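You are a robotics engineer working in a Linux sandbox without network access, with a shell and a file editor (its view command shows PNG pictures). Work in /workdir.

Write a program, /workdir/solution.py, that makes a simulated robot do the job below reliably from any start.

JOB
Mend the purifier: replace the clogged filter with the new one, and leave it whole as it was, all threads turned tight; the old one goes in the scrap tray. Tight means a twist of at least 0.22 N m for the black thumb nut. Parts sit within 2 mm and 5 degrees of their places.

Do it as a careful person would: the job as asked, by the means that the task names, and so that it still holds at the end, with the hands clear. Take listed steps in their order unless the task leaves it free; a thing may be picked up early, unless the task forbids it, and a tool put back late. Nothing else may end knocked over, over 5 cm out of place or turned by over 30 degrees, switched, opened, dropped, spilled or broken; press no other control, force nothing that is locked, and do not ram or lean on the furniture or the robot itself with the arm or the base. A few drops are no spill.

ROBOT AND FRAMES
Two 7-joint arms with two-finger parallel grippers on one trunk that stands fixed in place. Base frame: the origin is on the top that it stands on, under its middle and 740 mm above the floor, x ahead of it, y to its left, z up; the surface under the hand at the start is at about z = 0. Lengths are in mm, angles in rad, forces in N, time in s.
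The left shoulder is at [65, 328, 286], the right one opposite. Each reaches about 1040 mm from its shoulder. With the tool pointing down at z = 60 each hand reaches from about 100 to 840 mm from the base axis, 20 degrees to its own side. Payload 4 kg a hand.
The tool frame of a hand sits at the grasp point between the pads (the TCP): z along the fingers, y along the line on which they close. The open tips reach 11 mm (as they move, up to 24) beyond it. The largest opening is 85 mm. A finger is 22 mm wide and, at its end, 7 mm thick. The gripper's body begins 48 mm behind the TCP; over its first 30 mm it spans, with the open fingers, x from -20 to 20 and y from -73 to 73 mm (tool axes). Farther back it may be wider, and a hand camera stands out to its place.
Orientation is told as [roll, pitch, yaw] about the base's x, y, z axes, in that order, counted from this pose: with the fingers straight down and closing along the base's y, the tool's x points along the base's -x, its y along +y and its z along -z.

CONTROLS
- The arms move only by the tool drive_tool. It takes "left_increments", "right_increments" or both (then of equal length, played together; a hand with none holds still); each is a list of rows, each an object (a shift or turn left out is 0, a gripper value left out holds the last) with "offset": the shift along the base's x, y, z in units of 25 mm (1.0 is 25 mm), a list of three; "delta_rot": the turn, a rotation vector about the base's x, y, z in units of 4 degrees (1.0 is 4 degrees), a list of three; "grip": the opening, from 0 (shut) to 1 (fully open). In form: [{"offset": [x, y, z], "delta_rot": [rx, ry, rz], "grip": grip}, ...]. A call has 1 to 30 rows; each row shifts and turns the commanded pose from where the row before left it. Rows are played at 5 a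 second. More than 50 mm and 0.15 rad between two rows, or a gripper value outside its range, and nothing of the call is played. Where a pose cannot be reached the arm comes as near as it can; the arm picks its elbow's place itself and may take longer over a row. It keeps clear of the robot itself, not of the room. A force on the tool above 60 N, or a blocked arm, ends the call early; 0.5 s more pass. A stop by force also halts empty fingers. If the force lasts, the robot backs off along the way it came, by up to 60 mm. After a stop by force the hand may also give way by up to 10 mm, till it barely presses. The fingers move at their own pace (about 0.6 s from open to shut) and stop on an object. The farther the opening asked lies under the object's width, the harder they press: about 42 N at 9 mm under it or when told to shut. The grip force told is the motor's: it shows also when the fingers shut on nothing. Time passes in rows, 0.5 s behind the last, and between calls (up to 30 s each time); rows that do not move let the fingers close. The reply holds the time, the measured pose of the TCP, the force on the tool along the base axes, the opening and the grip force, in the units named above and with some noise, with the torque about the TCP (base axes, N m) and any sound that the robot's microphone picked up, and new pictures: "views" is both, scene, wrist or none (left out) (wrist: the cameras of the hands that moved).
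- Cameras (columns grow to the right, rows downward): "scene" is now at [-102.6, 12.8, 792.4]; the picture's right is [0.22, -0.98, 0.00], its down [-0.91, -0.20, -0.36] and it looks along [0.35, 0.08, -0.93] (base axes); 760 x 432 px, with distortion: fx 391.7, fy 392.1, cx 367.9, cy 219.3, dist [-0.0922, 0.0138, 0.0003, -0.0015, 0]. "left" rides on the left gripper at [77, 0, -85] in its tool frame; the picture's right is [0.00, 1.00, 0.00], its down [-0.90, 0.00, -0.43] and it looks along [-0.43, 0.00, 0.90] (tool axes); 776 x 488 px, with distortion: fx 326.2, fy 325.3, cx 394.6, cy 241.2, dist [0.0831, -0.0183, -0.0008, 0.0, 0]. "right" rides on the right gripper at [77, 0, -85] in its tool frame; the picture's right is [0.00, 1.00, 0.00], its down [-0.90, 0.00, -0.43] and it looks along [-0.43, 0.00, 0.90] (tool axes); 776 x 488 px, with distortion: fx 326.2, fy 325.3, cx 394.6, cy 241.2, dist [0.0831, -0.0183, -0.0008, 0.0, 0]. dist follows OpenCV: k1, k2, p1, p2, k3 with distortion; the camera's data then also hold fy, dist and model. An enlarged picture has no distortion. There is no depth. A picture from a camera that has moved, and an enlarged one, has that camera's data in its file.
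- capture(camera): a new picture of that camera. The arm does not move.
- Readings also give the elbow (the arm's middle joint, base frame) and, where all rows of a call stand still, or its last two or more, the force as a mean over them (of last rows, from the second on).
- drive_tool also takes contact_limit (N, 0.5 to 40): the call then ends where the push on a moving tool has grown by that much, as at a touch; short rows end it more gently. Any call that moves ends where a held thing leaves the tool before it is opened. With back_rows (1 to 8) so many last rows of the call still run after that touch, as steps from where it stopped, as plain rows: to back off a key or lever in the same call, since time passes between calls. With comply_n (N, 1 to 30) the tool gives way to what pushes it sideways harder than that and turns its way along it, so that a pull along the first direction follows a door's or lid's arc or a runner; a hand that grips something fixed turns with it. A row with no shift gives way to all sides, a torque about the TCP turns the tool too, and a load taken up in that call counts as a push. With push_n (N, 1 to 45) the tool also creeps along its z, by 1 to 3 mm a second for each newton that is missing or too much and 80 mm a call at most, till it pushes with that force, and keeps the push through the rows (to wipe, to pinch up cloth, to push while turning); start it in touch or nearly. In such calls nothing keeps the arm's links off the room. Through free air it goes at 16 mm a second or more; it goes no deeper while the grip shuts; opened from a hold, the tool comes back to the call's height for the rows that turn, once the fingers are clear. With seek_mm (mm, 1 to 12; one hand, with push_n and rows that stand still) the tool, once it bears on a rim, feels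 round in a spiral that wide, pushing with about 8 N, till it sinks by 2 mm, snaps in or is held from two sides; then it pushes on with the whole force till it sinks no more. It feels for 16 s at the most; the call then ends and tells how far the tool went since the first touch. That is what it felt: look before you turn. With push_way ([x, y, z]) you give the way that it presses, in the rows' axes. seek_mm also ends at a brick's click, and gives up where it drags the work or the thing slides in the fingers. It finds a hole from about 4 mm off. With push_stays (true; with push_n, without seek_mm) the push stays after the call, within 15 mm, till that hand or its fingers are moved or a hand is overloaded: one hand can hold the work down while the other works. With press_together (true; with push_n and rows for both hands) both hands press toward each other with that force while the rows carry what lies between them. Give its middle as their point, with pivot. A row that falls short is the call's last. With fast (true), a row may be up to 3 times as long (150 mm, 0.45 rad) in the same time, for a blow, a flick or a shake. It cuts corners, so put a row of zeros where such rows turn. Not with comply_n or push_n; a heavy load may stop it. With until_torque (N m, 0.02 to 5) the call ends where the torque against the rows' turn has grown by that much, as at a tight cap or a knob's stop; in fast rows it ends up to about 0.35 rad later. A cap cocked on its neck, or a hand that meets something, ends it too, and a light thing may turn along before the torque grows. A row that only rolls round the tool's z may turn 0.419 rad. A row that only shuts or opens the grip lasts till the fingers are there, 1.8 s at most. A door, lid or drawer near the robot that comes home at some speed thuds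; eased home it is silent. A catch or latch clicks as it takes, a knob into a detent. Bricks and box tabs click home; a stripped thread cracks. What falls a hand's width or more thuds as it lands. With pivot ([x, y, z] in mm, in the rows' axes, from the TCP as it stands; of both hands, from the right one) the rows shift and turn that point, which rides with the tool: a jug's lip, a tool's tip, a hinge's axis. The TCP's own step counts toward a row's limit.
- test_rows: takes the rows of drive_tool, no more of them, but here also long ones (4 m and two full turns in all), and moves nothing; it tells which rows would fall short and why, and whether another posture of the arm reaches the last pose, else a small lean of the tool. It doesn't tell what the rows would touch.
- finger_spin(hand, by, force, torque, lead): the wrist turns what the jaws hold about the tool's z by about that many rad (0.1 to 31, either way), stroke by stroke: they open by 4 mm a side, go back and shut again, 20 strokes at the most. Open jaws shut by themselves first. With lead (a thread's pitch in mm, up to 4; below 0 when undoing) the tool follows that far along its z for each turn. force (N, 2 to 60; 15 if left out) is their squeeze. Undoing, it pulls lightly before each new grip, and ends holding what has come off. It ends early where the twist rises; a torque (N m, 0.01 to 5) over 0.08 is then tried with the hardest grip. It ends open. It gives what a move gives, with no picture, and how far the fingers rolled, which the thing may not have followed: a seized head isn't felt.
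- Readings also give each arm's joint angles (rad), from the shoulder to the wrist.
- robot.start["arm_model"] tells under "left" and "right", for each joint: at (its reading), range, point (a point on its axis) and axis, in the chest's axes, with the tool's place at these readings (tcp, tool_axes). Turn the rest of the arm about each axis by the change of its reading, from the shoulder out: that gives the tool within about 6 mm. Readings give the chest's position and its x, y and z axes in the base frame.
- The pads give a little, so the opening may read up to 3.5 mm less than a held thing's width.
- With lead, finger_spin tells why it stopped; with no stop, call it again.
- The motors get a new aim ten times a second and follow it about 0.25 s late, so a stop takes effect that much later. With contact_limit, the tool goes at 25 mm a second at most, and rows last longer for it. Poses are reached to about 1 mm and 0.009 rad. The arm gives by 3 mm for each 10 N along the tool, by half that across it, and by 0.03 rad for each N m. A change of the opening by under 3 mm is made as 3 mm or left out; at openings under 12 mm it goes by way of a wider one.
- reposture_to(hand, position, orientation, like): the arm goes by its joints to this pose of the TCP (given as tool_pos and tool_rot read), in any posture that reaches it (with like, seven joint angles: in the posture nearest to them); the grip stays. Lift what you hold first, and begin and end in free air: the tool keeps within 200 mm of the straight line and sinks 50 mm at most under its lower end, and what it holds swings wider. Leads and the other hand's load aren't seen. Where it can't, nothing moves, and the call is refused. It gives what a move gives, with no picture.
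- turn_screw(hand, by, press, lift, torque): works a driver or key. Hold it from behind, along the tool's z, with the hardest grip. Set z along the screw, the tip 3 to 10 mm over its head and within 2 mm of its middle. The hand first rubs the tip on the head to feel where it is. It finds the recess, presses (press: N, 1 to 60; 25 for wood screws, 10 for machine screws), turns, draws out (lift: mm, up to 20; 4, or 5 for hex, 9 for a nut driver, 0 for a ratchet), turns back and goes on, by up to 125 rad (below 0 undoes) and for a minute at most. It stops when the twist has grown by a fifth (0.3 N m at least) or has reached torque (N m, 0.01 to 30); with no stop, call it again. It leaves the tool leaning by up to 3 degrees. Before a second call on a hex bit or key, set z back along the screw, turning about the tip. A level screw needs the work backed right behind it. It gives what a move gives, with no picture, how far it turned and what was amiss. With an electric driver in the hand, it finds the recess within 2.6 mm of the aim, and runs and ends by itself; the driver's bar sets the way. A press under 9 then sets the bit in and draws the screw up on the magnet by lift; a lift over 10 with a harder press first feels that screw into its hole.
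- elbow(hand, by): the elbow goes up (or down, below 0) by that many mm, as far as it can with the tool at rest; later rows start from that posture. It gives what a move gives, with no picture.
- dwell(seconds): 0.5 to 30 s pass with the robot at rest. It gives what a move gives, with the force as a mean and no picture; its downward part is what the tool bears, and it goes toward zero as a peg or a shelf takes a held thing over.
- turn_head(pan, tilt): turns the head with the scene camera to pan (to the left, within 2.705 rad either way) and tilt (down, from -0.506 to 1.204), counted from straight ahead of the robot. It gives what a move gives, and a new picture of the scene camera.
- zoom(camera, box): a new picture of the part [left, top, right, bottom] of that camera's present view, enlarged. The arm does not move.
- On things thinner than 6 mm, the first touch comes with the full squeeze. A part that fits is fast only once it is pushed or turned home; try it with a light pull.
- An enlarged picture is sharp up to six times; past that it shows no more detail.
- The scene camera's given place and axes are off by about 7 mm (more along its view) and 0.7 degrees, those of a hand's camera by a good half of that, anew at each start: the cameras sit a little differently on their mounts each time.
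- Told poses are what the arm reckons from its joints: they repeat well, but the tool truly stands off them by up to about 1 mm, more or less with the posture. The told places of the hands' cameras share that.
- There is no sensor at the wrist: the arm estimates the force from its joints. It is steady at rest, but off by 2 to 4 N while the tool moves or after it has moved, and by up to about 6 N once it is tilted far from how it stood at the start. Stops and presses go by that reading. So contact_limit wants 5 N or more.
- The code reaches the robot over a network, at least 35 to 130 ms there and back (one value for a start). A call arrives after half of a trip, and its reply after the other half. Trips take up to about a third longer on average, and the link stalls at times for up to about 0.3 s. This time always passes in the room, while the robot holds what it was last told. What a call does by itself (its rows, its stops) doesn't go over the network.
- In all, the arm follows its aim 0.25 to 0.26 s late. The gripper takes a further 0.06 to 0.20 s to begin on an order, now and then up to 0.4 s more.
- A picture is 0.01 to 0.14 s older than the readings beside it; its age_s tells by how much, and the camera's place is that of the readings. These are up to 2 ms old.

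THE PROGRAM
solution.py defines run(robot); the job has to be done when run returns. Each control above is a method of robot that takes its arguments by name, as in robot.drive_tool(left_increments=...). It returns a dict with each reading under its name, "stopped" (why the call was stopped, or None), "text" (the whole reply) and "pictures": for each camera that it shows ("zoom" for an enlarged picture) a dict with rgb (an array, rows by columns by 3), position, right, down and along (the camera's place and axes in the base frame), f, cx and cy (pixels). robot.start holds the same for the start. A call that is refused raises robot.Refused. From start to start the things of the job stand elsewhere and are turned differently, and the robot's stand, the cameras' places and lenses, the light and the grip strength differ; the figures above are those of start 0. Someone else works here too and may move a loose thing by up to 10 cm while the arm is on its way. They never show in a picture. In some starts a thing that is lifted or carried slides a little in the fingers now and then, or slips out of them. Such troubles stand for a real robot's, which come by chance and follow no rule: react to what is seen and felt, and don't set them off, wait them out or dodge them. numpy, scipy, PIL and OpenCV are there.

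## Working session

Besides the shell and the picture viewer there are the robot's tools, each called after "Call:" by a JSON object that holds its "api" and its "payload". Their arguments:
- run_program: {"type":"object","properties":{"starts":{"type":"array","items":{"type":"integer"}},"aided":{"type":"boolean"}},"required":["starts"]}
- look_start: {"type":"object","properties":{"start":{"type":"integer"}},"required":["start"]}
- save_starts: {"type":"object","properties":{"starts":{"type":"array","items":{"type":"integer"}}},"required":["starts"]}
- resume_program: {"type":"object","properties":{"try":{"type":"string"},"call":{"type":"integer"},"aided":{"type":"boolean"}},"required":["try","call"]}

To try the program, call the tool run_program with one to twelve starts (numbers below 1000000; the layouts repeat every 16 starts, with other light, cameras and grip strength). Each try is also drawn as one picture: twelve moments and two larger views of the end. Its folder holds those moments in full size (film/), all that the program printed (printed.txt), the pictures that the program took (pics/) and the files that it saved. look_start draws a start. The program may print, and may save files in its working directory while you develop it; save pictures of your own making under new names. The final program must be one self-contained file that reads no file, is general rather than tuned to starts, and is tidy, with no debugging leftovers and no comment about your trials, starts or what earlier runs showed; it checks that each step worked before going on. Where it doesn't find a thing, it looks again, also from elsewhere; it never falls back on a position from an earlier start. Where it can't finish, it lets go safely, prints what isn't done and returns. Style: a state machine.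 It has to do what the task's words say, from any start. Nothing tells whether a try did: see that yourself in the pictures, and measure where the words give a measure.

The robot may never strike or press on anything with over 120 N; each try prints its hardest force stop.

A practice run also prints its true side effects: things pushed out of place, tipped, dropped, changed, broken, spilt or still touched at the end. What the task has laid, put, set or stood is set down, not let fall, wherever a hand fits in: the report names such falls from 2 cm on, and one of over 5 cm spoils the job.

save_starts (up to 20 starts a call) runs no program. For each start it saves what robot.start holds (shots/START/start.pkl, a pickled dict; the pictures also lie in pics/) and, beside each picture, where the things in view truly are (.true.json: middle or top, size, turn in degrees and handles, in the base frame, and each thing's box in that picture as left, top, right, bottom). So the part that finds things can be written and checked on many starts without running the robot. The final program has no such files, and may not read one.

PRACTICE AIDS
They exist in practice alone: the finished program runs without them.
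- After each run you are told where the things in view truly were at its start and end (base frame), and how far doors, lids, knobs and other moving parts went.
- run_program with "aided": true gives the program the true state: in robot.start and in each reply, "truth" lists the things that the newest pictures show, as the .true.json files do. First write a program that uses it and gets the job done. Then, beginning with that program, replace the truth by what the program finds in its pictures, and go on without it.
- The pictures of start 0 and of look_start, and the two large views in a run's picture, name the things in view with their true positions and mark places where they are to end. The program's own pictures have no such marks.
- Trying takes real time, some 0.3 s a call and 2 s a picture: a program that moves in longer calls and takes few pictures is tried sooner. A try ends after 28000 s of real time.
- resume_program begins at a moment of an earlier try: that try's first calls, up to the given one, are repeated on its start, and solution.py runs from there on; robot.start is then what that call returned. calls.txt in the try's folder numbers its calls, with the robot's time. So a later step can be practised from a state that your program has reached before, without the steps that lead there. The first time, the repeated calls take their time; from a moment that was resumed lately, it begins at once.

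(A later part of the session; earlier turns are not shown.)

```bash
cd /workdir && cat dev/build.sh && dev/build.sh final && wc -l solution.py && sed -n 1,420p solution.py
```

```text
#!/bin/bash
# build.sh [debug|final] [extra files]
cd /workdir; m=$1; shift
cat src/[a-y]_*.py > solution.py
[ "$m" = debug ] && cat dev/debug.py "$@" >> solution.py
python -m py_compile solution.py && wc -l solution.py
1831 solution.py
1831 solution.py
"""Replace the purifier's clogged filter.

The program is a state machine (class Mender). Lengths are in mm, angles in rad,
forces in N, and places are in the robot's base frame.
"""
import contextlib
import itertools
import math
from collections import Counter
from dataclasses import dataclass, replace
from enum import Enum
from functools import partial

import cv2
import numpy as np
from scipy import ndimage
from scipy.optimize import least_squares
from scipy.spatial.transform import Rotation

UP = np.array([0.0, 0.0, 1.0])
FLAT = np.array([1.0, 1.0, 0.0])
LYING = math.pi / 2     # the tilt of a part that lies on its side
TOOL_DOWN = np.diag([-1.0, 1.0, -1.0])


def wrapped(angle, period=2 * math.pi):
    return (angle + period / 2) % period - period / 2


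def length(vectors):
    return np.linalg.norm(vectors, axis=-1)


def turning(yaw, tilt=0.0):
    """The matrix that tilts about y and then turns about the vertical."""
    c, s, ct, st = math.cos(yaw), math.sin(yaw), math.cos(tilt), math.sin(tilt)
    return np.array([[c * ct, -s, c * st], [s * ct, c, s * st], [-st, 0.0, ct]])


def spokes(angles):
    """Level unit vectors at these bearings."""
    return np.stack([np.cos(angles), np.sin(angles), np.zeros(len(angles))], -1)


def circle(count):
    return spokes(np.arange(count) * 2 * math.pi / count)


def level_grid(centre, reach, step):
    """Points of a level square round the centre; rows run along x and columns along y."""
    ticks = np.arange(-math.ceil(reach / step), math.ceil(reach / step) + 1) * step
    return np.stack(np.meshgrid(ticks, ticks, [0.0], indexing="ij"), -1)[:, :, 0] + centre


# ---------------------------------------------------------------- the things of the job

@dataclass
class Place:
    """Where a thing is."""
    position: np.ndarray    # the middle of a part, or of a slab's underside
    yaw: float = 0.0        # of a slab's sides, or of the way that a tipped part's top points
    tilt: float = 0.0       # of a part's axis from upright
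    support: float = 0.0    # share of its edges that the pictures bear out

    @property
    def axes(self):
        return turning(self.yaw, self.tilt)

    @property
    def axis(self):
        return self.axes[:, 2]

    @property
    def upright(self):
        return self.axis[2] > 0.7

    @property
    def lying(self):
        return abs(self.axis[2]) <= 0.7

    @property
    def skew(self):
        """By how much it is off standing on an end or lying on its side."""
        return wrapped(self.tilt, LYING)

    @property
    def askew(self):
        return abs(self.skew) > 1e-6

    @property
    def tipped(self):
        """Whether its yaw matters."""
        return self.lying or self.askew


def box_distance(offsets, yaw, half, corner):
    """Signed distance, seen from above, to a rectangle with round corners."""
    local = np.abs(offsets @ turning(yaw))[..., :2] - (np.asarray(half) - corner)
    return length(np.maximum(local, 0)) + np.minimum(local.max(-1), 0) - corner


@dataclass(frozen=True)
class Slab:
    """A coloured thing whose outline is a rectangle with round corners."""
    name: str
    half: tuple
    corner: float
    rim: float          # height of the outline
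    wall: tuple         # how far down and in its colour goes on from there
    floor: float        # height of the face on which other things rest
    tint: tuple         # weights of red, green and blue that set it off from the table
    tower: tuple = ((0.0, 0.0),)    # radii and heights of what may stand on its middle, the widest first
    roughness = 1.2     # how far the real outline strays from this shape

    def distance(self, place, points):
        return box_distance(points - place.position, place.yaw, self.half, self.corner)

    def top(self, place):
        return self.rim + 3

    def outline(self, place, eye):
        """Points of the outline, anticlockwise, its directions there, and which the eye can see."""
        inner = np.array([*self.half, 0.0]) - self.corner * FLAT
        points, normals = [], []
        for side in range(4):
            arc = spokes((side + np.linspace(0, 1, 8)) * math.pi / 2)
            here, there = np.sign(arc[3]) * inner, np.sign(np.cross(UP, arc[3])) * inner
            line = np.linspace(here, there, 22)[1:-1]
            normals += [arc, np.tile(arc[-1], (len(line), 1))]
            points += [here + self.corner * arc, line + self.corner * arc[-1]]
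        points = np.vstack(points) @ place.axes.T + place.position + self.rim * UP
        normals, (down, inward) = np.vstack(normals) @ place.axes.T, self.wall
        wall_shows = np.sum((eye - points) * (down * normals - inward * UP), 1) > 0
        points -= wall_shows[:, None] * (down * UP + inward * normals)
        sight = (eye - points) / (eye - points)[:, 2:]
        seen = [length((points - place.position + (height - self.rim) * sight) * FLAT) > radius
                for radius, height in self.tower]
        return points, np.cross(UP, normals), np.all(seen, 0)


@dataclass(frozen=True)
class Part:
    """A round part that sits on the purifier's rod."""
    name: str
    radius: float
    height: float
    rings: tuple        # circular edges: radius, height, and the slopes of the normals of the faces there
    flank: tuple        # its side: radius, lowest and highest height
    seat: float         # height of its underside on the purifier
    bite: float         # height at which the ends of the pads take it
    opening: float      # of the fingers round it
    roughness: float    # how far the real outline strays from this shape
    shade: tuple        # bounds of its brightness against what lies round it
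    warmth: tuple = (-0.2, 0.2)     # bounds of how much redder than blue it is
    reversible: bool = False
    tint = None

    @property
    def attitudes(self):
        """Pairs of yaw and tilt in which it can come to rest."""
        ends = 1 if self.reversible else 2
        return ([(0.0, end * math.pi) for end in range(ends)]
                + [(step * math.pi / 12, LYING) for step in range(12 * ends)])

    @property
    def propped_attitudes(self):
        """Pairs of yaw and tilt in which it can only lean on something."""
        tilts = [step * math.pi / 10 for step in range(1, 5 if self.reversible else 10) if step != 5]
        return [(yaw, tilt) for tilt in tilts
                for yaw in np.linspace(0, 2 * math.pi, round(24 * math.sin(tilt)), endpoint=False)]

    def rise(self, tilt):
        """How high its middle is over its lowest point."""
        return self.radius * abs(math.sin(tilt)) + self.height / 2 * abs(math.cos(tilt))

    def resting(self, point, floor, yaw=0.0, tilt=0.0):
        return Place(point * FLAT + (floor + self.rise(tilt)) * UP, yaw, tilt)

    def underside(self, place):
        return place.position[2] - self.rise(place.tilt)

    def top(self, place):
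        return place.position[2] + self.rise(place.tilt)

    def distance(self, place, points):
        half = self.rise(place.tilt + math.pi / 2), self.radius
        corner = min(half) * abs(math.cos(place.tilt))
        return box_distance(points - place.position, place.yaw, half, corner)

    def outline(self, place, eye):
        """Points of its edges, their directions there, and which the eye can see."""
        eye = (eye - place.position) @ place.axes + self.height / 2 * UP
        points, directions, seen = [], [], []
        for radius, height, *slopes in self.rings:
            out = circle(16 if radius < 8 else 32 if radius < 22 else 48)
            ring = height * UP + radius * out
            sight = (eye - ring) / length(eye - ring)[:, None]
            facing = [np.sum(sight * (math.cos(s) * out + math.sin(s) * UP), 1) for s in np.radians(slopes)]
            points.append(ring)
            directions.append(np.cross(UP, out))
            seen.append(np.max(facing, 0) > 0.08)
        radius, low, high = self.flank
        aside = math.hypot(*eye[:2])
        heights = np.arange(low + 2, high, 3.0)[:, None] * UP
        for out in spokes(math.atan2(eye[1], eye[0]) + np.array([-1, 1]) * math.acos(radius / max(aside, radius))):
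            points.append(radius * out + heights)
            directions.append(np.tile(UP, (len(heights), 1)))
            seen.append(np.full(len(heights), aside > 0.7 * length(eye)))
        points = (np.vstack(points) - self.height / 2 * UP) @ place.axes.T + place.position
        return points, np.vstack(directions) @ place.axes.T, np.concatenate(seen)


HOUSING = Slab("purifier housing", half=(62.7, 62.7), corner=16.3, rim=30.8, wall=(0.0, 0.0), floor=34.0,
               tint=(-1.0, 0.0, 1.0), tower=((36.0, 55.0), (36.0, 77.0), (22.0, 92.0), (19.0, 108.0)))
TRAY = Slab("scrap tray", half=(74.5, 59.6), corner=10.2, rim=34.0, wall=(30.8, 0.6), floor=4.0,
            tint=(1.0, -1.0, 0.0))
NUT = Part("thumb nut", 17.7, 18.0,
           rings=((17.0, 17.3, 90, 0), (17.1, 4.5, -90, 0), (4.1, 18.0, 90), (9.5, 0.0, -90), (4.1, 0.0, -90)),
           flank=(17.5, 4.0, 18.0), seat=90.0, bite=14.5, opening=56.0, roughness=0.9, shade=(0.0, 0.85),
           warmth=(-0.2, 0.55))
GUARD = Part("filter guard", 35.0, 56.0,
             rings=((34.7, 42.8, 60, 0), (20.7, 54.5, 90, 0), (4.3, 55.8, 90), (34.8, 0.0, -90, 0)),
             flank=(34.3, 0.0, 43.0), seat=34.0, bite=27.0, opening=85.0, roughness=0.9, shade=(0.4, 9.0))
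NEW_FILTER = Part("new filter", 28.0, 40.0,
                  rings=((27.7, 40.0, 90, 0), (10.7, 40.0, 90), (27.7, 34.5, 0), (27.7, 0.0, -90, 0),
                         (10.7, 0.0, -90)),
                  flank=(27.5, 0.0, 40.0), seat=34.0, bite=23.0, opening=78.0, roughness=0.4, shade=(0.5, 9.0),
                  reversible=True)
OLD_FILTER = replace(NEW_FILTER, name="clogged filter", shade=(0.0, 9.0), warmth=(0.2, 1.0))
PARTS = (NUT, GUARD, OLD_FILTER, NEW_FILTER)
ASSEMBLY = [NEW_FILTER, GUARD, NUT]     # what is to sit on the rod, from below
GUARD_FLATS = 16        # gripped by its flats, the guard does not turn in the fingers
ROD_RADIUS, ROD_TOP = 4.0, 102.0
THREAD_TOP = 97.0       # the nut's underside where its thread begins to take
THREAD_PITCH = 1.25


# ---------------------------------------------------------------- seeing

FAINT_EDGE = 0.005      # change per pixel of the root of the brightness
POSE_DOUBT = 0.5        # by how much two views of a thing may disagree
LEAST_SUPPORT = 0.5     # share of a thing's outline that has to lie on edges of the picture


class View:
    """A picture, scaled so that the grey table is about 1, with the place of its camera."""

    def __init__(self, picture, mount=None):
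        rgb = np.asarray(picture["rgb"], np.float32)
        some = rgb[::4, ::4].reshape(-1, 3)
        top = some.max(1)
        grey = some[(top > 45) & (some.min(1) > 0.72 * top)]
        self.rgb = rgb / (np.median(grey, 0) if len(grey) > 200 else np.float32(120))
        self.hidden = np.zeros(rgb.shape[:2], np.uint8)
        self.burnt_out = cv2.erode((rgb.min(-1) > 235).astype(np.float32), np.ones((5, 5)))
        self.told_origin = np.asarray(picture["position"], float)
        self.told_axes = np.column_stack([picture[k] for k in ("right", "down", "along")])
        self.focal = np.array([picture["f"], picture.get("fy", picture["f"])])
        self.centre = np.array([picture["cx"], picture["cy"]])
        self.dist = np.asarray(picture.get("dist", np.zeros(5)), float)
        self.grains = {}
        self.height_doubt = 8.0 if mount is None else 0.4
        self.remount(np.zeros(6) if mount is None else mount)

    def remount(self, mount):
        """Correct the camera's told place by a shift and a turn in its own axes."""
        self.origin = self.told_origin + self.told_axes @ mount[:3]
        self.axes = self.told_axes @ Rotation.from_rotvec(mount[3:]).as_matrix()

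    def project(self, points):
        """Pixels of points; those out of the lens's field land outside the picture."""
        local = (points - self.origin) @ self.axes
        depth = np.maximum(local[..., 2], 1e-6)
        x, y = np.clip(local[..., 0] / depth, -1.6, 1.6), np.clip(local[..., 1] / depth, -1.2, 1.2)
        k1, k2, p1, p2, k3 = self.dist
        r2 = x * x + y * y
        gain = 1 + r2 * (k1 + r2 * (k2 + r2 * k3))
        u = x * gain + 2 * p1 * x * y + p2 * (r2 + 2 * x * x)
        v = y * gain + 2 * p2 * x * y + p1 * (r2 + 2 * y * y)
        return np.where(local[..., 2:] > 1.0, np.stack([u, v], -1) * self.focal + self.centre, -1000.0)

    def scale(self, point):
        """Pixels per millimetre at a point."""
        return self.focal[0] / length(point - self.origin)

    def hide(self, points):
        """Leave out of account what lies behind the convex body with these corners."""
        cv2.fillConvexPoly(self.hidden, cv2.convexHull(self.project(points).astype(np.int32)), 1)

    def hide_part(self, part, place, margin=3.0):
        ends = [(part.radius + margin) * circle(16) + end * (part.height / 2 + margin) * UP for end in (-1, 1)]
        self.hide(place.position + np.vstack(ends) @ place.axes.T)

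    def colour(self, pixels):
        """The middling colour at a two-dimensional array of pixels."""
        colours, visible = self.sample(pixels)
        return np.median(colours[visible | ~visible.any()], 0)

    def sample(self, pixels, image=None):
        """Colours at a two-dimensional array of pixels, and which of them are in plain sight."""
        pixels = pixels.astype(np.float32)
        image = self.rgb if image is None else image
        values = cv2.remap(image, pixels, None, cv2.INTER_LINEAR, borderMode=cv2.BORDER_REPLICATE)
        return values, cv2.remap(self.hidden, pixels, None, cv2.INTER_NEAREST, borderValue=1) == 0

    def agreement(self, pixels, across, blur):
        """From -1 to 1: whether clear edges near the pixels lie square to the directions `across`."""
        if blur not in self.grains:
            soft = cv2.GaussianBlur(np.sqrt(self.rgb), (0, 0), 0.8)
            down, right = np.gradient(soft, axis=(0, 1))
            products = np.dstack([(a * b).mean(-1) for a, b in ((right, right), (down, down), (right, down))])
            xx, yy, xy = np.moveaxis(cv2.GaussianBlur(products, (0, 0), blur), -1, 0)
            self.grains[blur] = np.dstack([xx - yy, 2 * xy]) / (xx + yy + FAINT_EDGE ** 2)[..., None]
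        grain, visible = self.sample(pixels, self.grains[blur])
        x, y = across.T
        return grain[..., 0] * (x * x - y * y) + grain[..., 1] * 2 * x * y, visible


def traced(view, thing, place):
    """A thing's outline: its points, their pixels, the directions out across it there, and which show."""
    points, directions, seen = thing.outline(place, view.origin)
    pixels = view.project(points)
    along = view.project(points + 0.3 * directions) - pixels
    along /= length(along)[:, None] + 1e-9
    return points, pixels, np.stack([-along[:, 1], along[:, 0]], 1), seen


def correlate(image, kernel):
    return cv2.filter2D(image.astype(np.float32), -1, kernel.astype(np.float32),
                        borderType=cv2.BORDER_CONSTANT)


def peaks(score, least, most, apart):
    """Indices of the highest scores that lie so many cells apart."""
    score = score.copy()
    for _ in range(most):
        row, column = np.unravel_index(score.argmax(), score.shape)
        if score[row, column] > least:
            yield row, column
        score[max(row - apart, 0):row + apart, max(column - apart, 0):column + apart] = least


def guess_slab(view, slab, centre, reach):
    """Rough places at which the picture shows a patch of the slab's colour and shape."""
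    step = 3.0
    grid = level_grid(centre * FLAT, reach + 100, step)
    likeness = 1.0
    for height in {slab.rim, slab.rim - slab.wall[0]}:
        colours, visible = view.sample(view.project(grid + height * UP))
        brightest = colours.max(-1)
        tinted = np.clip((colours @ slab.tint / (brightest + 0.1) - 0.08) / 0.2, 0, 1)
        likeness = np.minimum(likeness, np.where(visible & (brightest > 0.15), tinted - 0.35, 0.0))
    window = level_grid(np.zeros(3), 115, step)
    yaws = np.arange(0, math.pi / (2 if slab.half[0] == slab.half[1] else 1), math.radians(6))
    scores = []
    for yaw in yaws:
        distance = slab.distance(Place(np.zeros(3), yaw), window)
        inside = (distance < 0) & (length(window) >= 1.15 * slab.tower[0][0])
        margin = (distance > 0) & (distance < 14)
        scores.append(correlate(likeness, inside / inside.sum() - margin / margin.sum()))
    best, which = np.max(scores, 0), np.argmax(scores, 0)
    return [Place(grid[index], yaws[which[index]]) for index in peaks(best, 0.2, 8, 14)]


def guess_part(view, part, centre, reach, attitudes, floor):
    """Rough places at which the picture shows the part's edges and colour.

    `attitudes` are the pairs of yaw and tilt to try; `floor` gives the height of what lies under points.
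    """
    step, tile = 2.0, min(reach, 40.0)
    for middle in level_grid(centre * FLAT, reach - tile, 2 * tile).reshape(-1, 3):
        grid = level_grid(middle, tile, step)
        grid[..., 2] = floor(grid)
        if view.scale(middle) < 0.35 or not view.sample(view.project(grid + part.height * UP))[1].any():
            continue
        blur = max(1.0, round(step * view.scale(middle)) / 2)
        guesses = []
        for yaw, tilt in attitudes:
            place = part.resting(middle, floor(middle), yaw, tilt)
            points, _, across, seen = traced(view, part, place)
            middles = grid + part.rise(tilt) * UP
            pixels = view.project(middles.reshape(-1, 1, 3) + (points - place.position)[seen][::2])
            agreement, visible = view.agreement(pixels, across[seen][::2], blur)
            score = (agreement * visible).sum(1) / np.maximum(visible.sum(1), 0.6 * visible.shape[1])
            score = score.reshape(grid.shape[:2])
            guesses += [Place(middles[index], yaw, tilt, score[index]) for index in peaks(score, 0.25, 3, 3)]
        guesses.sort(key=lambda guess: -guess.support)
        likely = (guess for guess in guesses if has_colour_of(view, part, guess))
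        yield from itertools.islice(likely, min(2 + len(attitudes) // 2, 14))


def warmth(colour):
    return (colour[..., 0] - colour[..., 2]) / (colour.max(-1) + 0.1)


def has_colour_of(view, part, place):
    """Whether the colours at a place are the part's own, not those of a print or of another part."""
    rim = cv2.convexHull(traced(view, part, place)[1].astype(np.float32))[:, 0]
    middle = rim.mean(0)
    body = view.colour(middle + np.multiply.outer([0.55, 0.7, 0.8], rim - middle))
    around = middle + np.multiply.outer([1.3, 1.6], rim - middle)
    if part.underside(place) < 15 and np.mean(warmth(view.sample(around)[0]) < -0.25) > 0.7:
        return False
    around = view.colour(around)
    return (part.warmth[0] < warmth(body) < part.warmth[1]
            and part.shade[0] * around.mean() < body.mean() < part.shade[1] * around.mean())


def right_way_round(view, part, place):
    """False for a nut that is taken to be upright but shows its brass boss, or the other way round."""
    if part is not NUT or place.lying:
        return True
    boss, knob = (view.colour(view.project(place.position + height * UP + radius * circle(24)[None]))
                  for radius, height in ((6.8, 9.0), (13.5, 6.0)))
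    glare = boss.min() > 0.7
    return glare or (warmth(boss) - warmth(knob) > 0.18) != place.upright


def match_edges(view, thing, place, reach):
    """For each point of the outline, the picture's edge within `reach` pixels across it.
```

Call:
{"api": "run_program", "payload": {"starts": [304,321,338,355,372,389,406,423,440,457,474,491], "aided": false}}

```text
start 304: the program ran to its end; ended at 693 s after 237 calls; force stops 0; side effects: none; picture: runs/046_start304/film.png
truly, at the start (base frame, mm): blue purifier housing middle [230.0, 61.0, 51.0], turned -73.0 degrees; new filter middle [209.0, 206.0, 20.0], turned 58.0 degrees; steel filter guard middle [230.0, 61.0, 62.0], turned -73.0 degrees; black thumb nut middle [230.0, 61.0, 99.0], turned -73.0 degrees; clogged filter middle [230.0, 61.0, 54.0], turned -73.0 degrees; scrap top [225.0, -160.0, 4.0], turned -54.0 degrees; leaflet middle [462.0, -80.0, 133.0], turned -82.0 degrees; scrap tray middle [225.0, -160.0, 18.0], turned -54.0 degrees; small white push button middle [303.0, 480.0, 18.0], turned -90.0 degrees; yellow push button middle [228.0, 445.0, 18.0], turned -90.0 degrees
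truly, at the end (base frame, mm): blue purifier housing middle [232.0, 61.0, 51.0], turned -73.0 degrees; new filter middle [232.0, 61.0, 54.0], turned 57.0 degrees; steel filter guard middle [232.0, 62.0, 62.0], turned -73.0 degrees; black thumb nut middle [232.0, 61.0, 99.0], turned -108.0 degrees; clogged filter middle [224.0, -161.0, 24.0], turned -73.0 degrees; scrap top [225.0, -160.0, 4.0], turned -54.0 degrees; leaflet middle [462.0, -80.0, 133.0], turned -82.0 degrees; scrap tray middle [225.0, -160.0, 18.0], turned -54.0 degrees
The thumb nut took a twist of about 0.47 N m.
The purifier is mended.

start 321: the program ran to its end; ended at 725 s after 258 calls; force stops 0; side effects: none; picture: runs/046_start321/film.png
truly, at the start (base frame, mm): blue purifier housing middle [182.0, 70.0, 51.0], turned -107.0 degrees; new filter middle [86.0, 211.0, 20.0], turned -39.0 degrees; steel filter guard middle [182.0, 70.0, 62.0], turned -107.0 degrees; black thumb nut middle [182.0, 70.0, 99.0], turned -107.0 degrees; scrap top [151.0, -155.0, 4.0], turned -107.0 degrees; leaflet middle [453.0, 84.0, 133.0], turned -74.0 degrees; small white push button middle [303.0, 530.0, 18.0], turned -90.0 degrees; yellow push button middle [228.0, 495.0, 18.0], turned -90.0 degrees; scrap tray middle [151.0, -155.0, 18.0], turned -107.0 degrees; blue push button middle [228.0, 565.0, 18.0], turned -90.0 degrees; leaflet middle [467.0, 770.0, 133.0], turned -90.0 degrees
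truly, at the end (base frame, mm): blue purifier housing middle [181.0, 71.0, 51.0], turned -107.0 degrees; steel filter guard middle [181.0, 70.0, 62.0], turned -150.0 degrees; black thumb nut middle [181.0, 71.0, 99.0], turned 166.0 degrees; clogged filter middle [151.0, -155.0, 24.0], turned -167.0 degrees; scrap top [151.0, -155.0, 4.0], turned -107.0 degrees; leaflet middle [453.0, 84.0, 133.0], turned -74.0 degrees; scrap tray middle [151.0, -155.0, 18.0], turned -107.0 degrees
Setback while trying to put the guard back: the filter guard has slipped out of the fingers
The thumb nut took a twist of about 0.52 N m.
The purifier is mended.

start 338: the program ran to its end; ended at 723 s after 251 calls; force stops 0; side effects: none; picture: runs/046_start338/film.png
truly, at the start (base frame, mm): blue purifier housing middle [184.0, 72.0, 51.0], turned -76.0 degrees; new filter middle [235.0, 265.0, 20.0], turned -33.0 degrees; steel filter guard middle [184.0, 72.0, 62.0], turned -76.0 degrees; black thumb nut middle [184.0, 72.0, 99.0], turned -76.0 degrees; clogged filter middle [184.0, 72.0, 54.0], turned -76.0 degrees; scrap top [152.0, -122.0, 4.0], turned -62.0 degrees; leaflet middle [467.0, 30.0, 133.0], turned -92.0 degrees; small white push button middle [303.0, 530.0, 18.0], turned -90.0 degrees; scrap tray middle [152.0, -122.0, 18.0], turned -62.0 degrees; yellow push button middle [228.0, 495.0, 18.0], turned -90.0 degrees; blue push button middle [228.0, 565.0, 18.0], turned -90.0 degrees
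truly, at the end (base frame, mm): blue purifier housing middle [185.0, 72.0, 51.0], turned -77.0 degrees; new filter middle [184.0, 72.0, 54.0], turned -34.0 degrees; steel filter guard middle [185.0, 72.0, 62.0], turned -77.0 degrees; black thumb nut middle [185.0, 72.0, 99.0], turned -170.0 degrees; clogged filter middle [152.0, -122.0, 24.0], turned -76.0 degrees; scrap top [152.0, -122.0, 4.0], turned -62.0 degrees; scrap tray middle [152.0, -122.0, 18.0], turned -62.0 degrees; leaflet middle [467.0, 30.0, 133.0], turned -92.0 degrees
The thumb nut took a twist of about 0.48 N m.
The purifier is mended.

start 355: the program ran to its end; ended at 709 s after 231 calls; force stops 0; side effects: none; picture: runs/046_start355/film.png
truly, at the start (base frame, mm): blue purifier housing middle [160.0, 16.0, 51.0], turned -97.0 degrees; new filter middle [59.0, 190.0, 20.0], turned 125.0 degrees; steel filter guard middle [160.0, 16.0, 62.0], turned -97.0 degrees; black thumb nut middle [160.0, 16.0, 99.0], turned -97.0 degrees; scrap top [203.0, -193.0, 4.0], turned -84.0 degrees; leaflet middle [413.0, 155.0, 133.0], turned -103.0 degrees; scrap tray middle [203.0, -193.0, 18.0], turned -84.0 degrees; small white push button middle [303.0, 480.0, 18.0], turned -90.0 degrees; yellow push button middle [228.0, 445.0, 18.0], turned -90.0 degrees; blue push button middle [228.0, 515.0, 18.0], turned -90.0 degrees
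truly, at the end (base frame, mm): blue purifier housing middle [160.0, 16.0, 51.0], turned -97.0 degrees; steel filter guard middle [160.0, 16.0, 62.0], turned -97.0 degrees; black thumb nut middle [160.0, 16.0, 99.0], turned -132.0 degrees; clogged filter middle [203.0, -193.0, 24.0], turned -97.0 degrees; scrap top [203.0, -193.0, 4.0], turned -84.0 degrees; scrap tray middle [203.0, -193.0, 18.0], turned -84.0 degrees; leaflet middle [413.0, 155.0, 133.0], turned -103.0 degrees
The thumb nut took a twist of about 0.49 N m.
The purifier is mended.

start 372: the program ran to its end; ended at 705 s after 239 calls; force stops 0; side effects: none; picture: runs/046_start372/film.png
truly, at the start (base frame, mm): blue purifier housing middle [226.0, 103.0, 51.0], turned -87.0 degrees; new filter middle [87.0, 199.0, 20.0], turned -90.0 degrees; steel filter guard middle [226.0, 103.0, 62.0], turned -87.0 degrees; black thumb nut middle [226.0, 103.0, 99.0], turned -87.0 degrees; clogged filter middle [226.0, 103.0, 54.0], turned -87.0 degrees; scrap top [181.0, -81.0, 4.0], turned -88.0 degrees; leaflet middle [460.0, 107.0, 133.0], turned -87.0 degrees; small white push button middle [303.0, 480.0, 18.0], turned -90.0 degrees; leaflet middle [466.0, 720.0, 133.0], turned -90.0 degrees; blue push button middle [228.0, 515.0, 18.0], turned -90.0 degrees; yellow push button middle [228.0, 445.0, 18.0], turned -90.0 degrees; scrap tray middle [181.0, -81.0, 18.0], turned -88.0 degrees; wooden controller case middle [178.0, 720.0, 29.0], turned -90.0 degrees; yellow push button middle [68.0, 515.0, 18.0], turned -90.0 degrees
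truly, at the end (base frame, mm): blue purifier housing middle [227.0, 103.0, 51.0], turned -87.0 degrees; new filter middle [227.0, 102.0, 54.0], turned -91.0 degrees; steel filter guard middle [227.0, 103.0, 62.0], turned -87.0 degrees; black thumb nut middle [227.0, 103.0, 99.0], turned 142.0 degrees; clogged filter middle [182.0, -80.0, 24.0], turned -56.0 degrees; scrap top [181.0, -81.0, 4.0], turned -88.0 degrees; leaflet middle [460.0, 107.0, 133.0], turned -87.0 degrees; scrap tray middle [181.0, -81.0, 18.0], turned -88.0 degrees; yellow push button middle [228.0, 445.0, 18.0], turned -90.0 degrees
The thumb nut took a twist of about 0.49 N m.
The purifier is mended.

start 389: the program ran to its end; ended at 713 s after 245 calls; force stops 0; side effects: none; picture: runs/046_start389/film.png
truly, at the start (base frame, mm): blue purifier housing middle [252.0, 55.0, 51.0], turned -82.0 degrees; new filter middle [193.0, 205.0, 20.0], turned 17.0 degrees; steel filter guard middle [252.0, 55.0, 62.0], turned -82.0 degrees; black thumb nut middle [252.0, 55.0, 99.0], turned -82.0 degrees; clogged filter middle [252.0, 55.0, 54.0], turned -82.0 degrees; scrap top [68.0, -171.0, 4.0], turned -81.0 degrees; leaflet middle [440.0, 53.0, 133.0], turned -90.0 degrees; small white push button middle [303.0, 480.0, 18.0], turned -90.0 degrees; yellow push button middle [228.0, 445.0, 18.0], turned -90.0 degrees; leaflet middle [467.0, 720.0, 133.0], turned -90.0 degrees; scrap tray middle [68.0, -171.0, 18.0], turned -81.0 degrees
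truly, at the end (base frame, mm): blue purifier housing middle [255.0, 55.0, 51.0], turned -83.0 degrees; new filter middle [255.0, 54.0, 54.0], turned 17.0 degrees; steel filter guard middle [255.0, 54.0, 62.0], turned -84.0 degrees; black thumb nut middle [255.0, 55.0, 99.0], turned -179.0 degrees; clogged filter middle [68.0, -171.0, 24.0], turned -98.0 degrees; scrap top [68.0, -171.0, 4.0], turned -81.0 degrees; leaflet middle [440.0, 53.0, 133.0], turned -90.0 degrees; scrap tray middle [68.0, -171.0, 18.0], turned -81.0 degrees
The thumb nut took a twist of about 0.49 N m.
The purifier is mended.

start 406: the program ran to its end; ended at 741 s after 251 calls; force stops 0; side effects: none; picture: runs/046_start406/film.png
truly, at the start (base frame, mm): blue purifier housing middle [206.0, 57.0, 51.0], turned -122.0 degrees; new filter middle [49.0, 184.0, 20.0], turned 122.0 degrees; steel filter guard middle [206.0, 57.0, 62.0], turned -122.0 degrees; black thumb nut middle [206.0, 57.0, 99.0], turned -122.0 degrees; clogged filter middle [206.0, 57.0, 54.0], turned -122.0 degrees; scrap top [82.0, -166.0, 4.0], turned -76.0 degrees; leaflet middle [444.0, 141.0, 133.0], turned -100.0 degrees; small white push button middle [303.0, 480.0, 18.0], turned -90.0 degrees; yellow push button middle [228.0, 445.0, 18.0], turned -90.0 degrees; scrap tray middle [82.0, -166.0, 18.0], turned -76.0 degrees
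truly, at the end (base frame, mm): blue purifier housing middle [207.0, 57.0, 51.0], turned -123.0 degrees; new filter middle [207.0, 57.0, 54.0], turned 128.0 degrees; steel filter guard middle [207.0, 57.0, 62.0], turned -123.0 degrees; black thumb nut middle [207.0, 57.0, 99.0], turned -178.0 degrees; clogged filter middle [82.0, -166.0, 24.0], turned -137.0 degrees; scrap top [82.0, -166.0, 4.0], turned -76.0 degrees; leaflet middle [444.0, 141.0, 133.0], turned -100.0 degrees; scrap tray middle [82.0, -166.0, 18.0], turned -76.0 degrees
Setback while trying to take the guard off: the filter guard has slipped out of the fingers
The thumb nut took a twist of about 0.48 N m.
The purifier is mended.

start 423: the program ran to its end; ended at 712 s after 249 calls; force stops 0; side effects: none; picture: runs/046_start423/film.png
truly, at the start (base frame, mm): blue purifier housing middle [203.0, 77.0, 51.0], turned -117.0 degrees; new filter middle [70.0, 236.0, 20.0], turned 166.0 degrees; steel filter guard middle [203.0, 77.0, 62.0], turned -117.0 degrees; black thumb nut middle [203.0, 77.0, 99.0], turned -117.0 degrees; scrap top [129.0, -114.0, 4.0], turned -95.0 degrees; leaflet middle [408.0, -4.0, 133.0], turned -90.0 degrees; small white push button middle [303.0, 480.0, 18.0], turned -90.0 degrees; leaflet middle [467.0, 720.0, 133.0], turned -90.0 degrees; yellow push button middle [228.0, 445.0, 18.0], turned -90.0 degrees; blue push button middle [228.0, 515.0, 18.0], turned -90.0 degrees; scrap tray middle [129.0, -114.0, 18.0], turned -95.0 degrees
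truly, at the end (base frame, mm): blue purifier housing middle [203.0, 78.0, 51.0], turned -116.0 degrees; new filter middle [203.0, 78.0, 54.0], turned 167.0 degrees; steel filter guard middle [203.0, 78.0, 62.0], turned -116.0 degrees; black thumb nut middle [203.0, 78.0, 99.0], turned -171.0 degrees; clogged filter middle [130.0, -113.0, 24.0], turned -117.0 degrees; scrap top [129.0, -114.0, 4.0], turned -95.0 degrees; leaflet middle [408.0, -4.0, 133.0], turned -90.0 degrees; scrap tray middle [129.0, -114.0, 18.0], turned -95.0 degrees; yellow push button middle [228.0, 445.0, 18.0], turned -90.0 degrees
The thumb nut took a twist of about 0.46 N m.
The purifier is mended.

start 440: the program ran to its end; ended at 726 s after 266 calls; force stops 0; side effects: none; picture: runs/046_start440/film.png
truly, at the start (base frame, mm): blue purifier housing middle [149.0, 144.0, 51.0], turned -88.0 degrees; new filter middle [271.0, 244.0, 20.0], turned 75.0 degrees; steel filter guard middle [149.0, 144.0, 62.0], turned -88.0 degrees; black thumb nut middle [149.0, 144.0, 99.0], turned -88.0 degrees; clogged filter middle [149.0, 144.0, 54.0], turned -88.0 degrees; scrap top [134.0, -131.0, 4.0], turned -86.0 degrees; leaflet middle [396.0, -51.0, 133.0], turned -82.0 degrees; leaflet middle [467.0, 720.0, 133.0], turned -90.0 degrees; small white push button middle [303.0, 480.0, 18.0], turned -90.0 degrees; blue push button middle [228.0, 515.0, 18.0], turned -90.0 degrees; yellow push button middle [228.0, 445.0, 18.0], turned -90.0 degrees; scrap tray middle [134.0, -131.0, 18.0], turned -86.0 degrees
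truly, at the end (base frame, mm): blue purifier housing middle [153.0, 144.0, 51.0], turned -88.0 degrees; new filter middle [153.0, 144.0, 54.0], turned 75.0 degrees; steel filter guard middle [153.0, 143.0, 62.0], turned -89.0 degrees; black thumb nut middle [153.0, 144.0, 99.0], turned 140.0 degrees; clogged filter middle [133.0, -132.0, 24.0], turned -107.0 degrees; scrap top [134.0, -131.0, 4.0], turned -86.0 degrees; leaflet middle [396.0, -51.0, 133.0], turned -82.0 degrees; scrap tray middle [134.0, -131.0, 18.0], turned -86.0 degrees; yellow push button middle [228.0, 445.0, 18.0], turned -90.0 degrees; small white push button middle [303.0, 480.0, 18.0], turned -90.0 degrees
The thumb nut took a twist of about 0.50 N m.
The purifier is mended.

start 457: the program ran to its end; ended at 688 s after 238 calls; force stops 0; side effects: none; picture: runs/046_start457/film.png
truly, at the start (base frame, mm): blue purifier housing middle [212.0, 95.0, 51.0], turned -96.0 degrees; new filter middle [83.0, 226.0, 20.0], turned 76.0 degrees; steel filter guard middle [212.0, 95.0, 62.0], turned -96.0 degrees; black thumb nut middle [212.0, 95.0, 99.0], turned -96.0 degrees; clogged filter middle [212.0, 95.0, 54.0], turned -96.0 degrees; scrap top [146.0, -150.0, 4.0], turned -112.0 degrees; leaflet middle [426.0, -55.0, 133.0], turned -99.0 degrees; small white push button middle [303.0, 480.0, 18.0], turned -90.0 degrees; leaflet middle [467.0, 720.0, 133.0], turned -90.0 degrees; blue push button middle [228.0, 515.0, 18.0], turned -90.0 degrees; yellow push button middle [228.0, 445.0, 18.0], turned -90.0 degrees; scrap tray middle [146.0, -150.0, 18.0], turned -112.0 degrees
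truly, at the end (base frame, mm): blue purifier housing middle [213.0, 95.0, 51.0], turned -97.0 degrees; new filter middle [213.0, 95.0, 54.0], turned 76.0 degrees; steel filter guard middle [213.0, 95.0, 62.0], turned -97.0 degrees; black thumb nut middle [213.0, 95.0, 99.0], turned 136.0 degrees; clogged filter middle [146.0, -150.0, 24.0], turned -96.0 degrees; scrap top [146.0, -150.0, 4.0], turned -112.0 degrees; leaflet middle [426.0, -55.0, 133.0], turned -99.0 degrees; scrap tray middle [146.0, -150.0, 18.0], turned -112.0 degrees; yellow push button middle [228.0, 445.0, 18.0], turned -90.0 degrees
The thumb nut took a twist of about 0.45 N m.
The purifier is mended.

start 474: the program ran to its end; ended at 696 s after 247 calls; force stops 0; side effects: none; picture: runs/046_start474/film.png
truly, at the start (base frame, mm): blue purifier housing middle [178.0, -104.0, 51.0], turned 69.0 degrees; new filter middle [183.0, -265.0, 20.0], turned 94.0 degrees; steel filter guard middle [178.0, -104.0, 62.0], turned 69.0 degrees; black thumb nut middle [178.0, -104.0, 99.0], turned 69.0 degrees; scrap top [11.0, -148.0, 4.0], turned 83.0 degrees; red push button middle [102.0, -565.0, 18.0], turned 90.0 degrees
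truly, at the end (base frame, mm): blue purifier housing middle [178.0, -104.0, 51.0], turned 69.0 degrees; new filter middle [178.0, -103.0, 54.0], turned 95.0 degrees; steel filter guard middle [178.0, -103.0, 62.0], turned 70.0 degrees; black thumb nut middle [178.0, -104.0, 99.0], turned 49.0 degrees; clogged filter middle [10.0, -148.0, 24.0], turned 69.0 degrees; scrap top [11.0, -148.0, 4.0], turned 83.0 degrees; scrap tray middle [11.0, -148.0, 18.0], turned 83.0 degrees; leaflet middle [-190.0, -142.0, 133.0], turned 96.0 degrees
Setback while trying to put the guard back: the filter guard has moved
The thumb nut took a twist of about 0.49 N m.
The purifier is mended.

start 491: the program ran to its end; ended at 1979 s after 758 calls; force stops 0; side effects: as yellow was pushed out of place; picture: runs/046_start491/film.png
truly, at the start (base frame, mm): blue purifier housing middle [181.0, 37.0, 51.0], turned -88.0 degrees; new filter middle [63.0, 115.0, 20.0], turned -10.0 degrees; steel filter guard middle [181.0, 37.0, 62.0], turned -88.0 degrees; black thumb nut middle [181.0, 37.0, 99.0], turned -88.0 degrees; clogged filter middle [181.0, 37.0, 54.0], turned -88.0 degrees; scrap top [239.0, -166.0, 4.0], turned -74.0 degrees; leaflet middle [469.0, 135.0, 133.0], turned -94.0 degrees; scrap tray middle [239.0, -166.0, 18.0], turned -74.0 degrees; small white push button middle [303.0, 480.0, 18.0], turned -90.0 degrees; yellow push button middle [228.0, 445.0, 18.0], turned -90.0 degrees; blue push button middle [228.0, 515.0, 18.0], turned -90.0 degrees
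truly, at the end (base frame, mm): blue purifier housing middle [184.0, 38.0, 51.0], turned -89.0 degrees; new filter middle [184.0, 38.0, 54.0], turned -11.0 degrees; black thumb nut middle [186.0, 170.0, 9.0], turned 154.0 degrees; clogged filter middle [238.0, -167.0, 24.0], turned -89.0 degrees; scrap top [239.0, -166.0, 4.0], turned -74.0 degrees; red push button middle [68.0, 445.0, 18.0], turned -90.0 degrees; yellow push button middle [68.0, 515.0, 18.0], turned -90.0 degrees
Setback while trying to put the new filter on: the new filter has moved
Setback while trying to put the guard back: the filter guard has slipped out of the fingers
Setback while trying to put the guard back: the filter guard has slipped out of the fingers
Setback while trying to find what is missing: the right hand has not found the filter guard
Setback while trying to find what is missing: the left hand has not found the filter guard
Setback while trying to find what is missing: the right hand has not found the filter guard
Setback while trying to find what is missing: the left hand has not found the filter guard
Setback while trying to find what is missing: the right hand has not found the filter guard
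Setback while trying to find what is missing: the left hand has not found the filter guard
Setback while trying to find what is missing: the right hand has not found the filter guard
Not done: put the guard back; put the thumb nut back; run the thumb nut down its thread; turn the thumb nut tight
```

View /workdir/runs/046_start491/film.png

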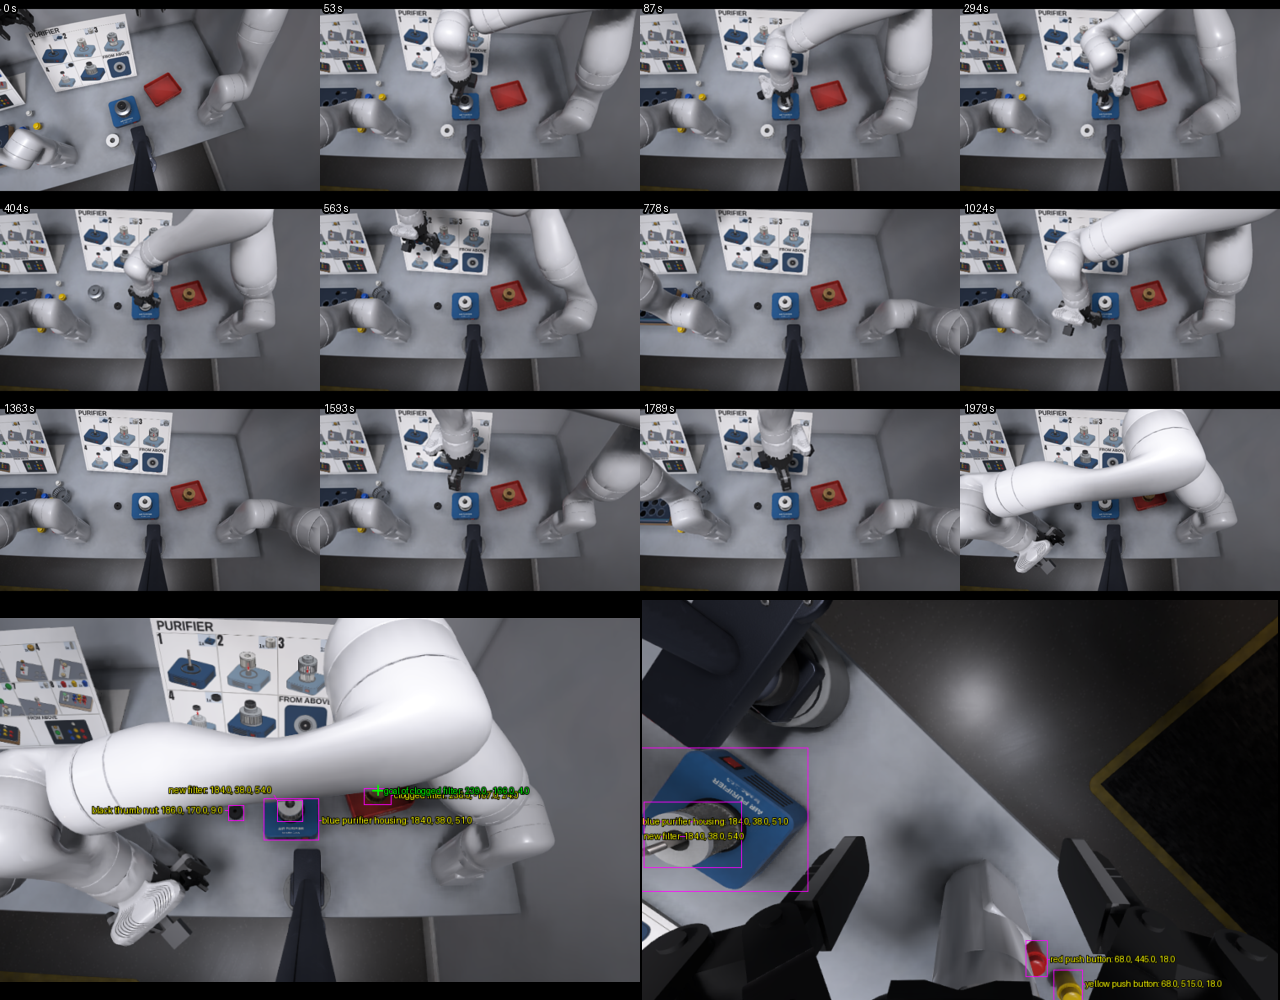

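```bash
cd /workdir/runs/046_start491 && ls; ls film; ls pics | wc -l; sed -n 120,260p calls.txt | cut -c1-200
```

```text
calls.txt
film
film.png
pics
printed.txt
solution.py
00_0s.png
01_53s.png
02_87s.png
03_294s.png
04_404s.png
05_563s.png
06_778s.png
07_1024s.png
08_1363s.png
09_1593s.png
10_1789s.png
11_1979s.png
274
120 372.9 s capture
121 374.9 s drive_tool
122 375.0 s test_rows
123 376.8 s drive_tool
124 377.1 s test_rows
125 377.2 s test_rows
126 379.6 s drive_tool
127 381.4 s elbow
128 381.6 s capture
129 383.7 s drive_tool
130 383.8 s capture
131 384.7 s drive_tool
132 385.6 s drive_tool
133 386.4 s drive_tool
134 387.2 s drive_tool
135 390.4 s drive_tool
136 392.1 s drive_tool
137 394.1 s drive_tool
138 394.3 s test_rows
139 396.3 s drive_tool
140 396.4 s capture
141 398.0 s drive_tool
142 403.0 s drive_tool
143 404.3 s drive_tool
144 405.9 s drive_tool
145 406.0 s capture
146 406.9 s test_rows
147 407.1 s test_rows
148 409.3 s drive_tool
149 411.8 s drive_tool
150 414.0 s drive_tool
151 415.2 s elbow
152 415.3 s capture
153 417.4 s drive_tool
154 418.2 s drive_tool
155 419.0 s drive_tool
156 420.0 s drive_tool
157 420.1 s capture
158 421.2 s drive_tool
159 422.0 s drive_tool
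160 422.8 s drive_tool
161 423.7 s drive_tool
162 427.3 s drive_tool
163 428.8 s drive_tool
164 430.2 s drive_tool
165 431.5 s drive_tool
166 431.6 s test_rows
167 433.1 s drive_tool
168 433.2 s capture
169 439.6 s test_rows
170 441.8 s drive_tool
171 443.8 s drive_tool
172 445.9 s drive_tool
173 445.9 s capture
174 446.2 s test_rows
175 448.9 s drive_tool
176 451.1 s drive_tool
177 453.3 s drive_tool
178 453.4 s capture
179 460.0 s test_rows
180 460.2 s test_rows
181 462.0 s drive_tool
182 462.1 s capture
183 464.2 s drive_tool
184 465.0 s drive_tool
185 465.8 s drive_tool
186 466.6 s drive_tool
187 466.7 s capture
188 467.8 s drive_tool
189 471.4 s drive_tool
190 472.9 s drive_tool
191 474.6 s drive_tool
192 475.9 s drive_tool
193 476.0 s test_rows
194 477.3 s drive_tool
195 477.4 s capture
196 481.5 s test_rows
197 483.7 s drive_tool
198 485.9 s drive_tool
199 487.3 s drive_tool
200 490.9 s reposture_to
201 492.9 s reposture_to
202 494.4 s drive_tool
203 495.5 s turn_head
204 497.6 s reposture_to
205 500.4 s reposture_to
206 500.8 s test_rows
207 502.8 s drive_tool
208 504.6 s drive_tool
209 504.7 s capture
210 505.0 s test_rows
211 507.4 s drive_tool
212 509.6 s drive_tool
213 511.9 s drive_tool
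214 513.1 s elbow
215 513.2 s capture
216 527.6 s test_rows
217 529.7 s drive_tool
218 531.8 s drive_tool
219 531.9 s capture
220 532.2 s test_rows
221 534.2 s drive_tool
222 536.2 s drive_tool
223 537.6 s elbow
224 539.4 s drive_tool
225 540.8 s elbow
226 540.9 s capture
227 551.3 s test_rows
228 553.3 s drive_tool
229 555.1 s drive_tool
230 555.2 s capture
231 563.5 s test_rows
232 565.9 s drive_tool
233 566.0 s capture
234 570.3 s test_rows
235 572.1 s drive_tool
236 573.9 s drive_tool
237 574.0 s capture
238 585.0 s test_rows
239 587.4 s drive_tool
240 587.5 s capture
241 597.5 s test_rows
242 599.5 s drive_tool
243 601.3 s drive_tool
244 603.1 s drive_tool
245 604.4 s elbow
246 604.5 s capture
247 613.9 s test_rows
248 616.2 s drive_tool
249 618.5 s drive_tool
250 620.7 s drive_tool
251 620.8 s capture
252 626.7 s test_rows
253 629.1 s drive_tool
254 631.5 s drive_tool
255 633.8 s drive_tool
256 636.0 s drive_tool
257 636.1 s capture
258 643.8 s test_rows
259 646.2 s drive_tool
260 648.7 s drive_tool
```

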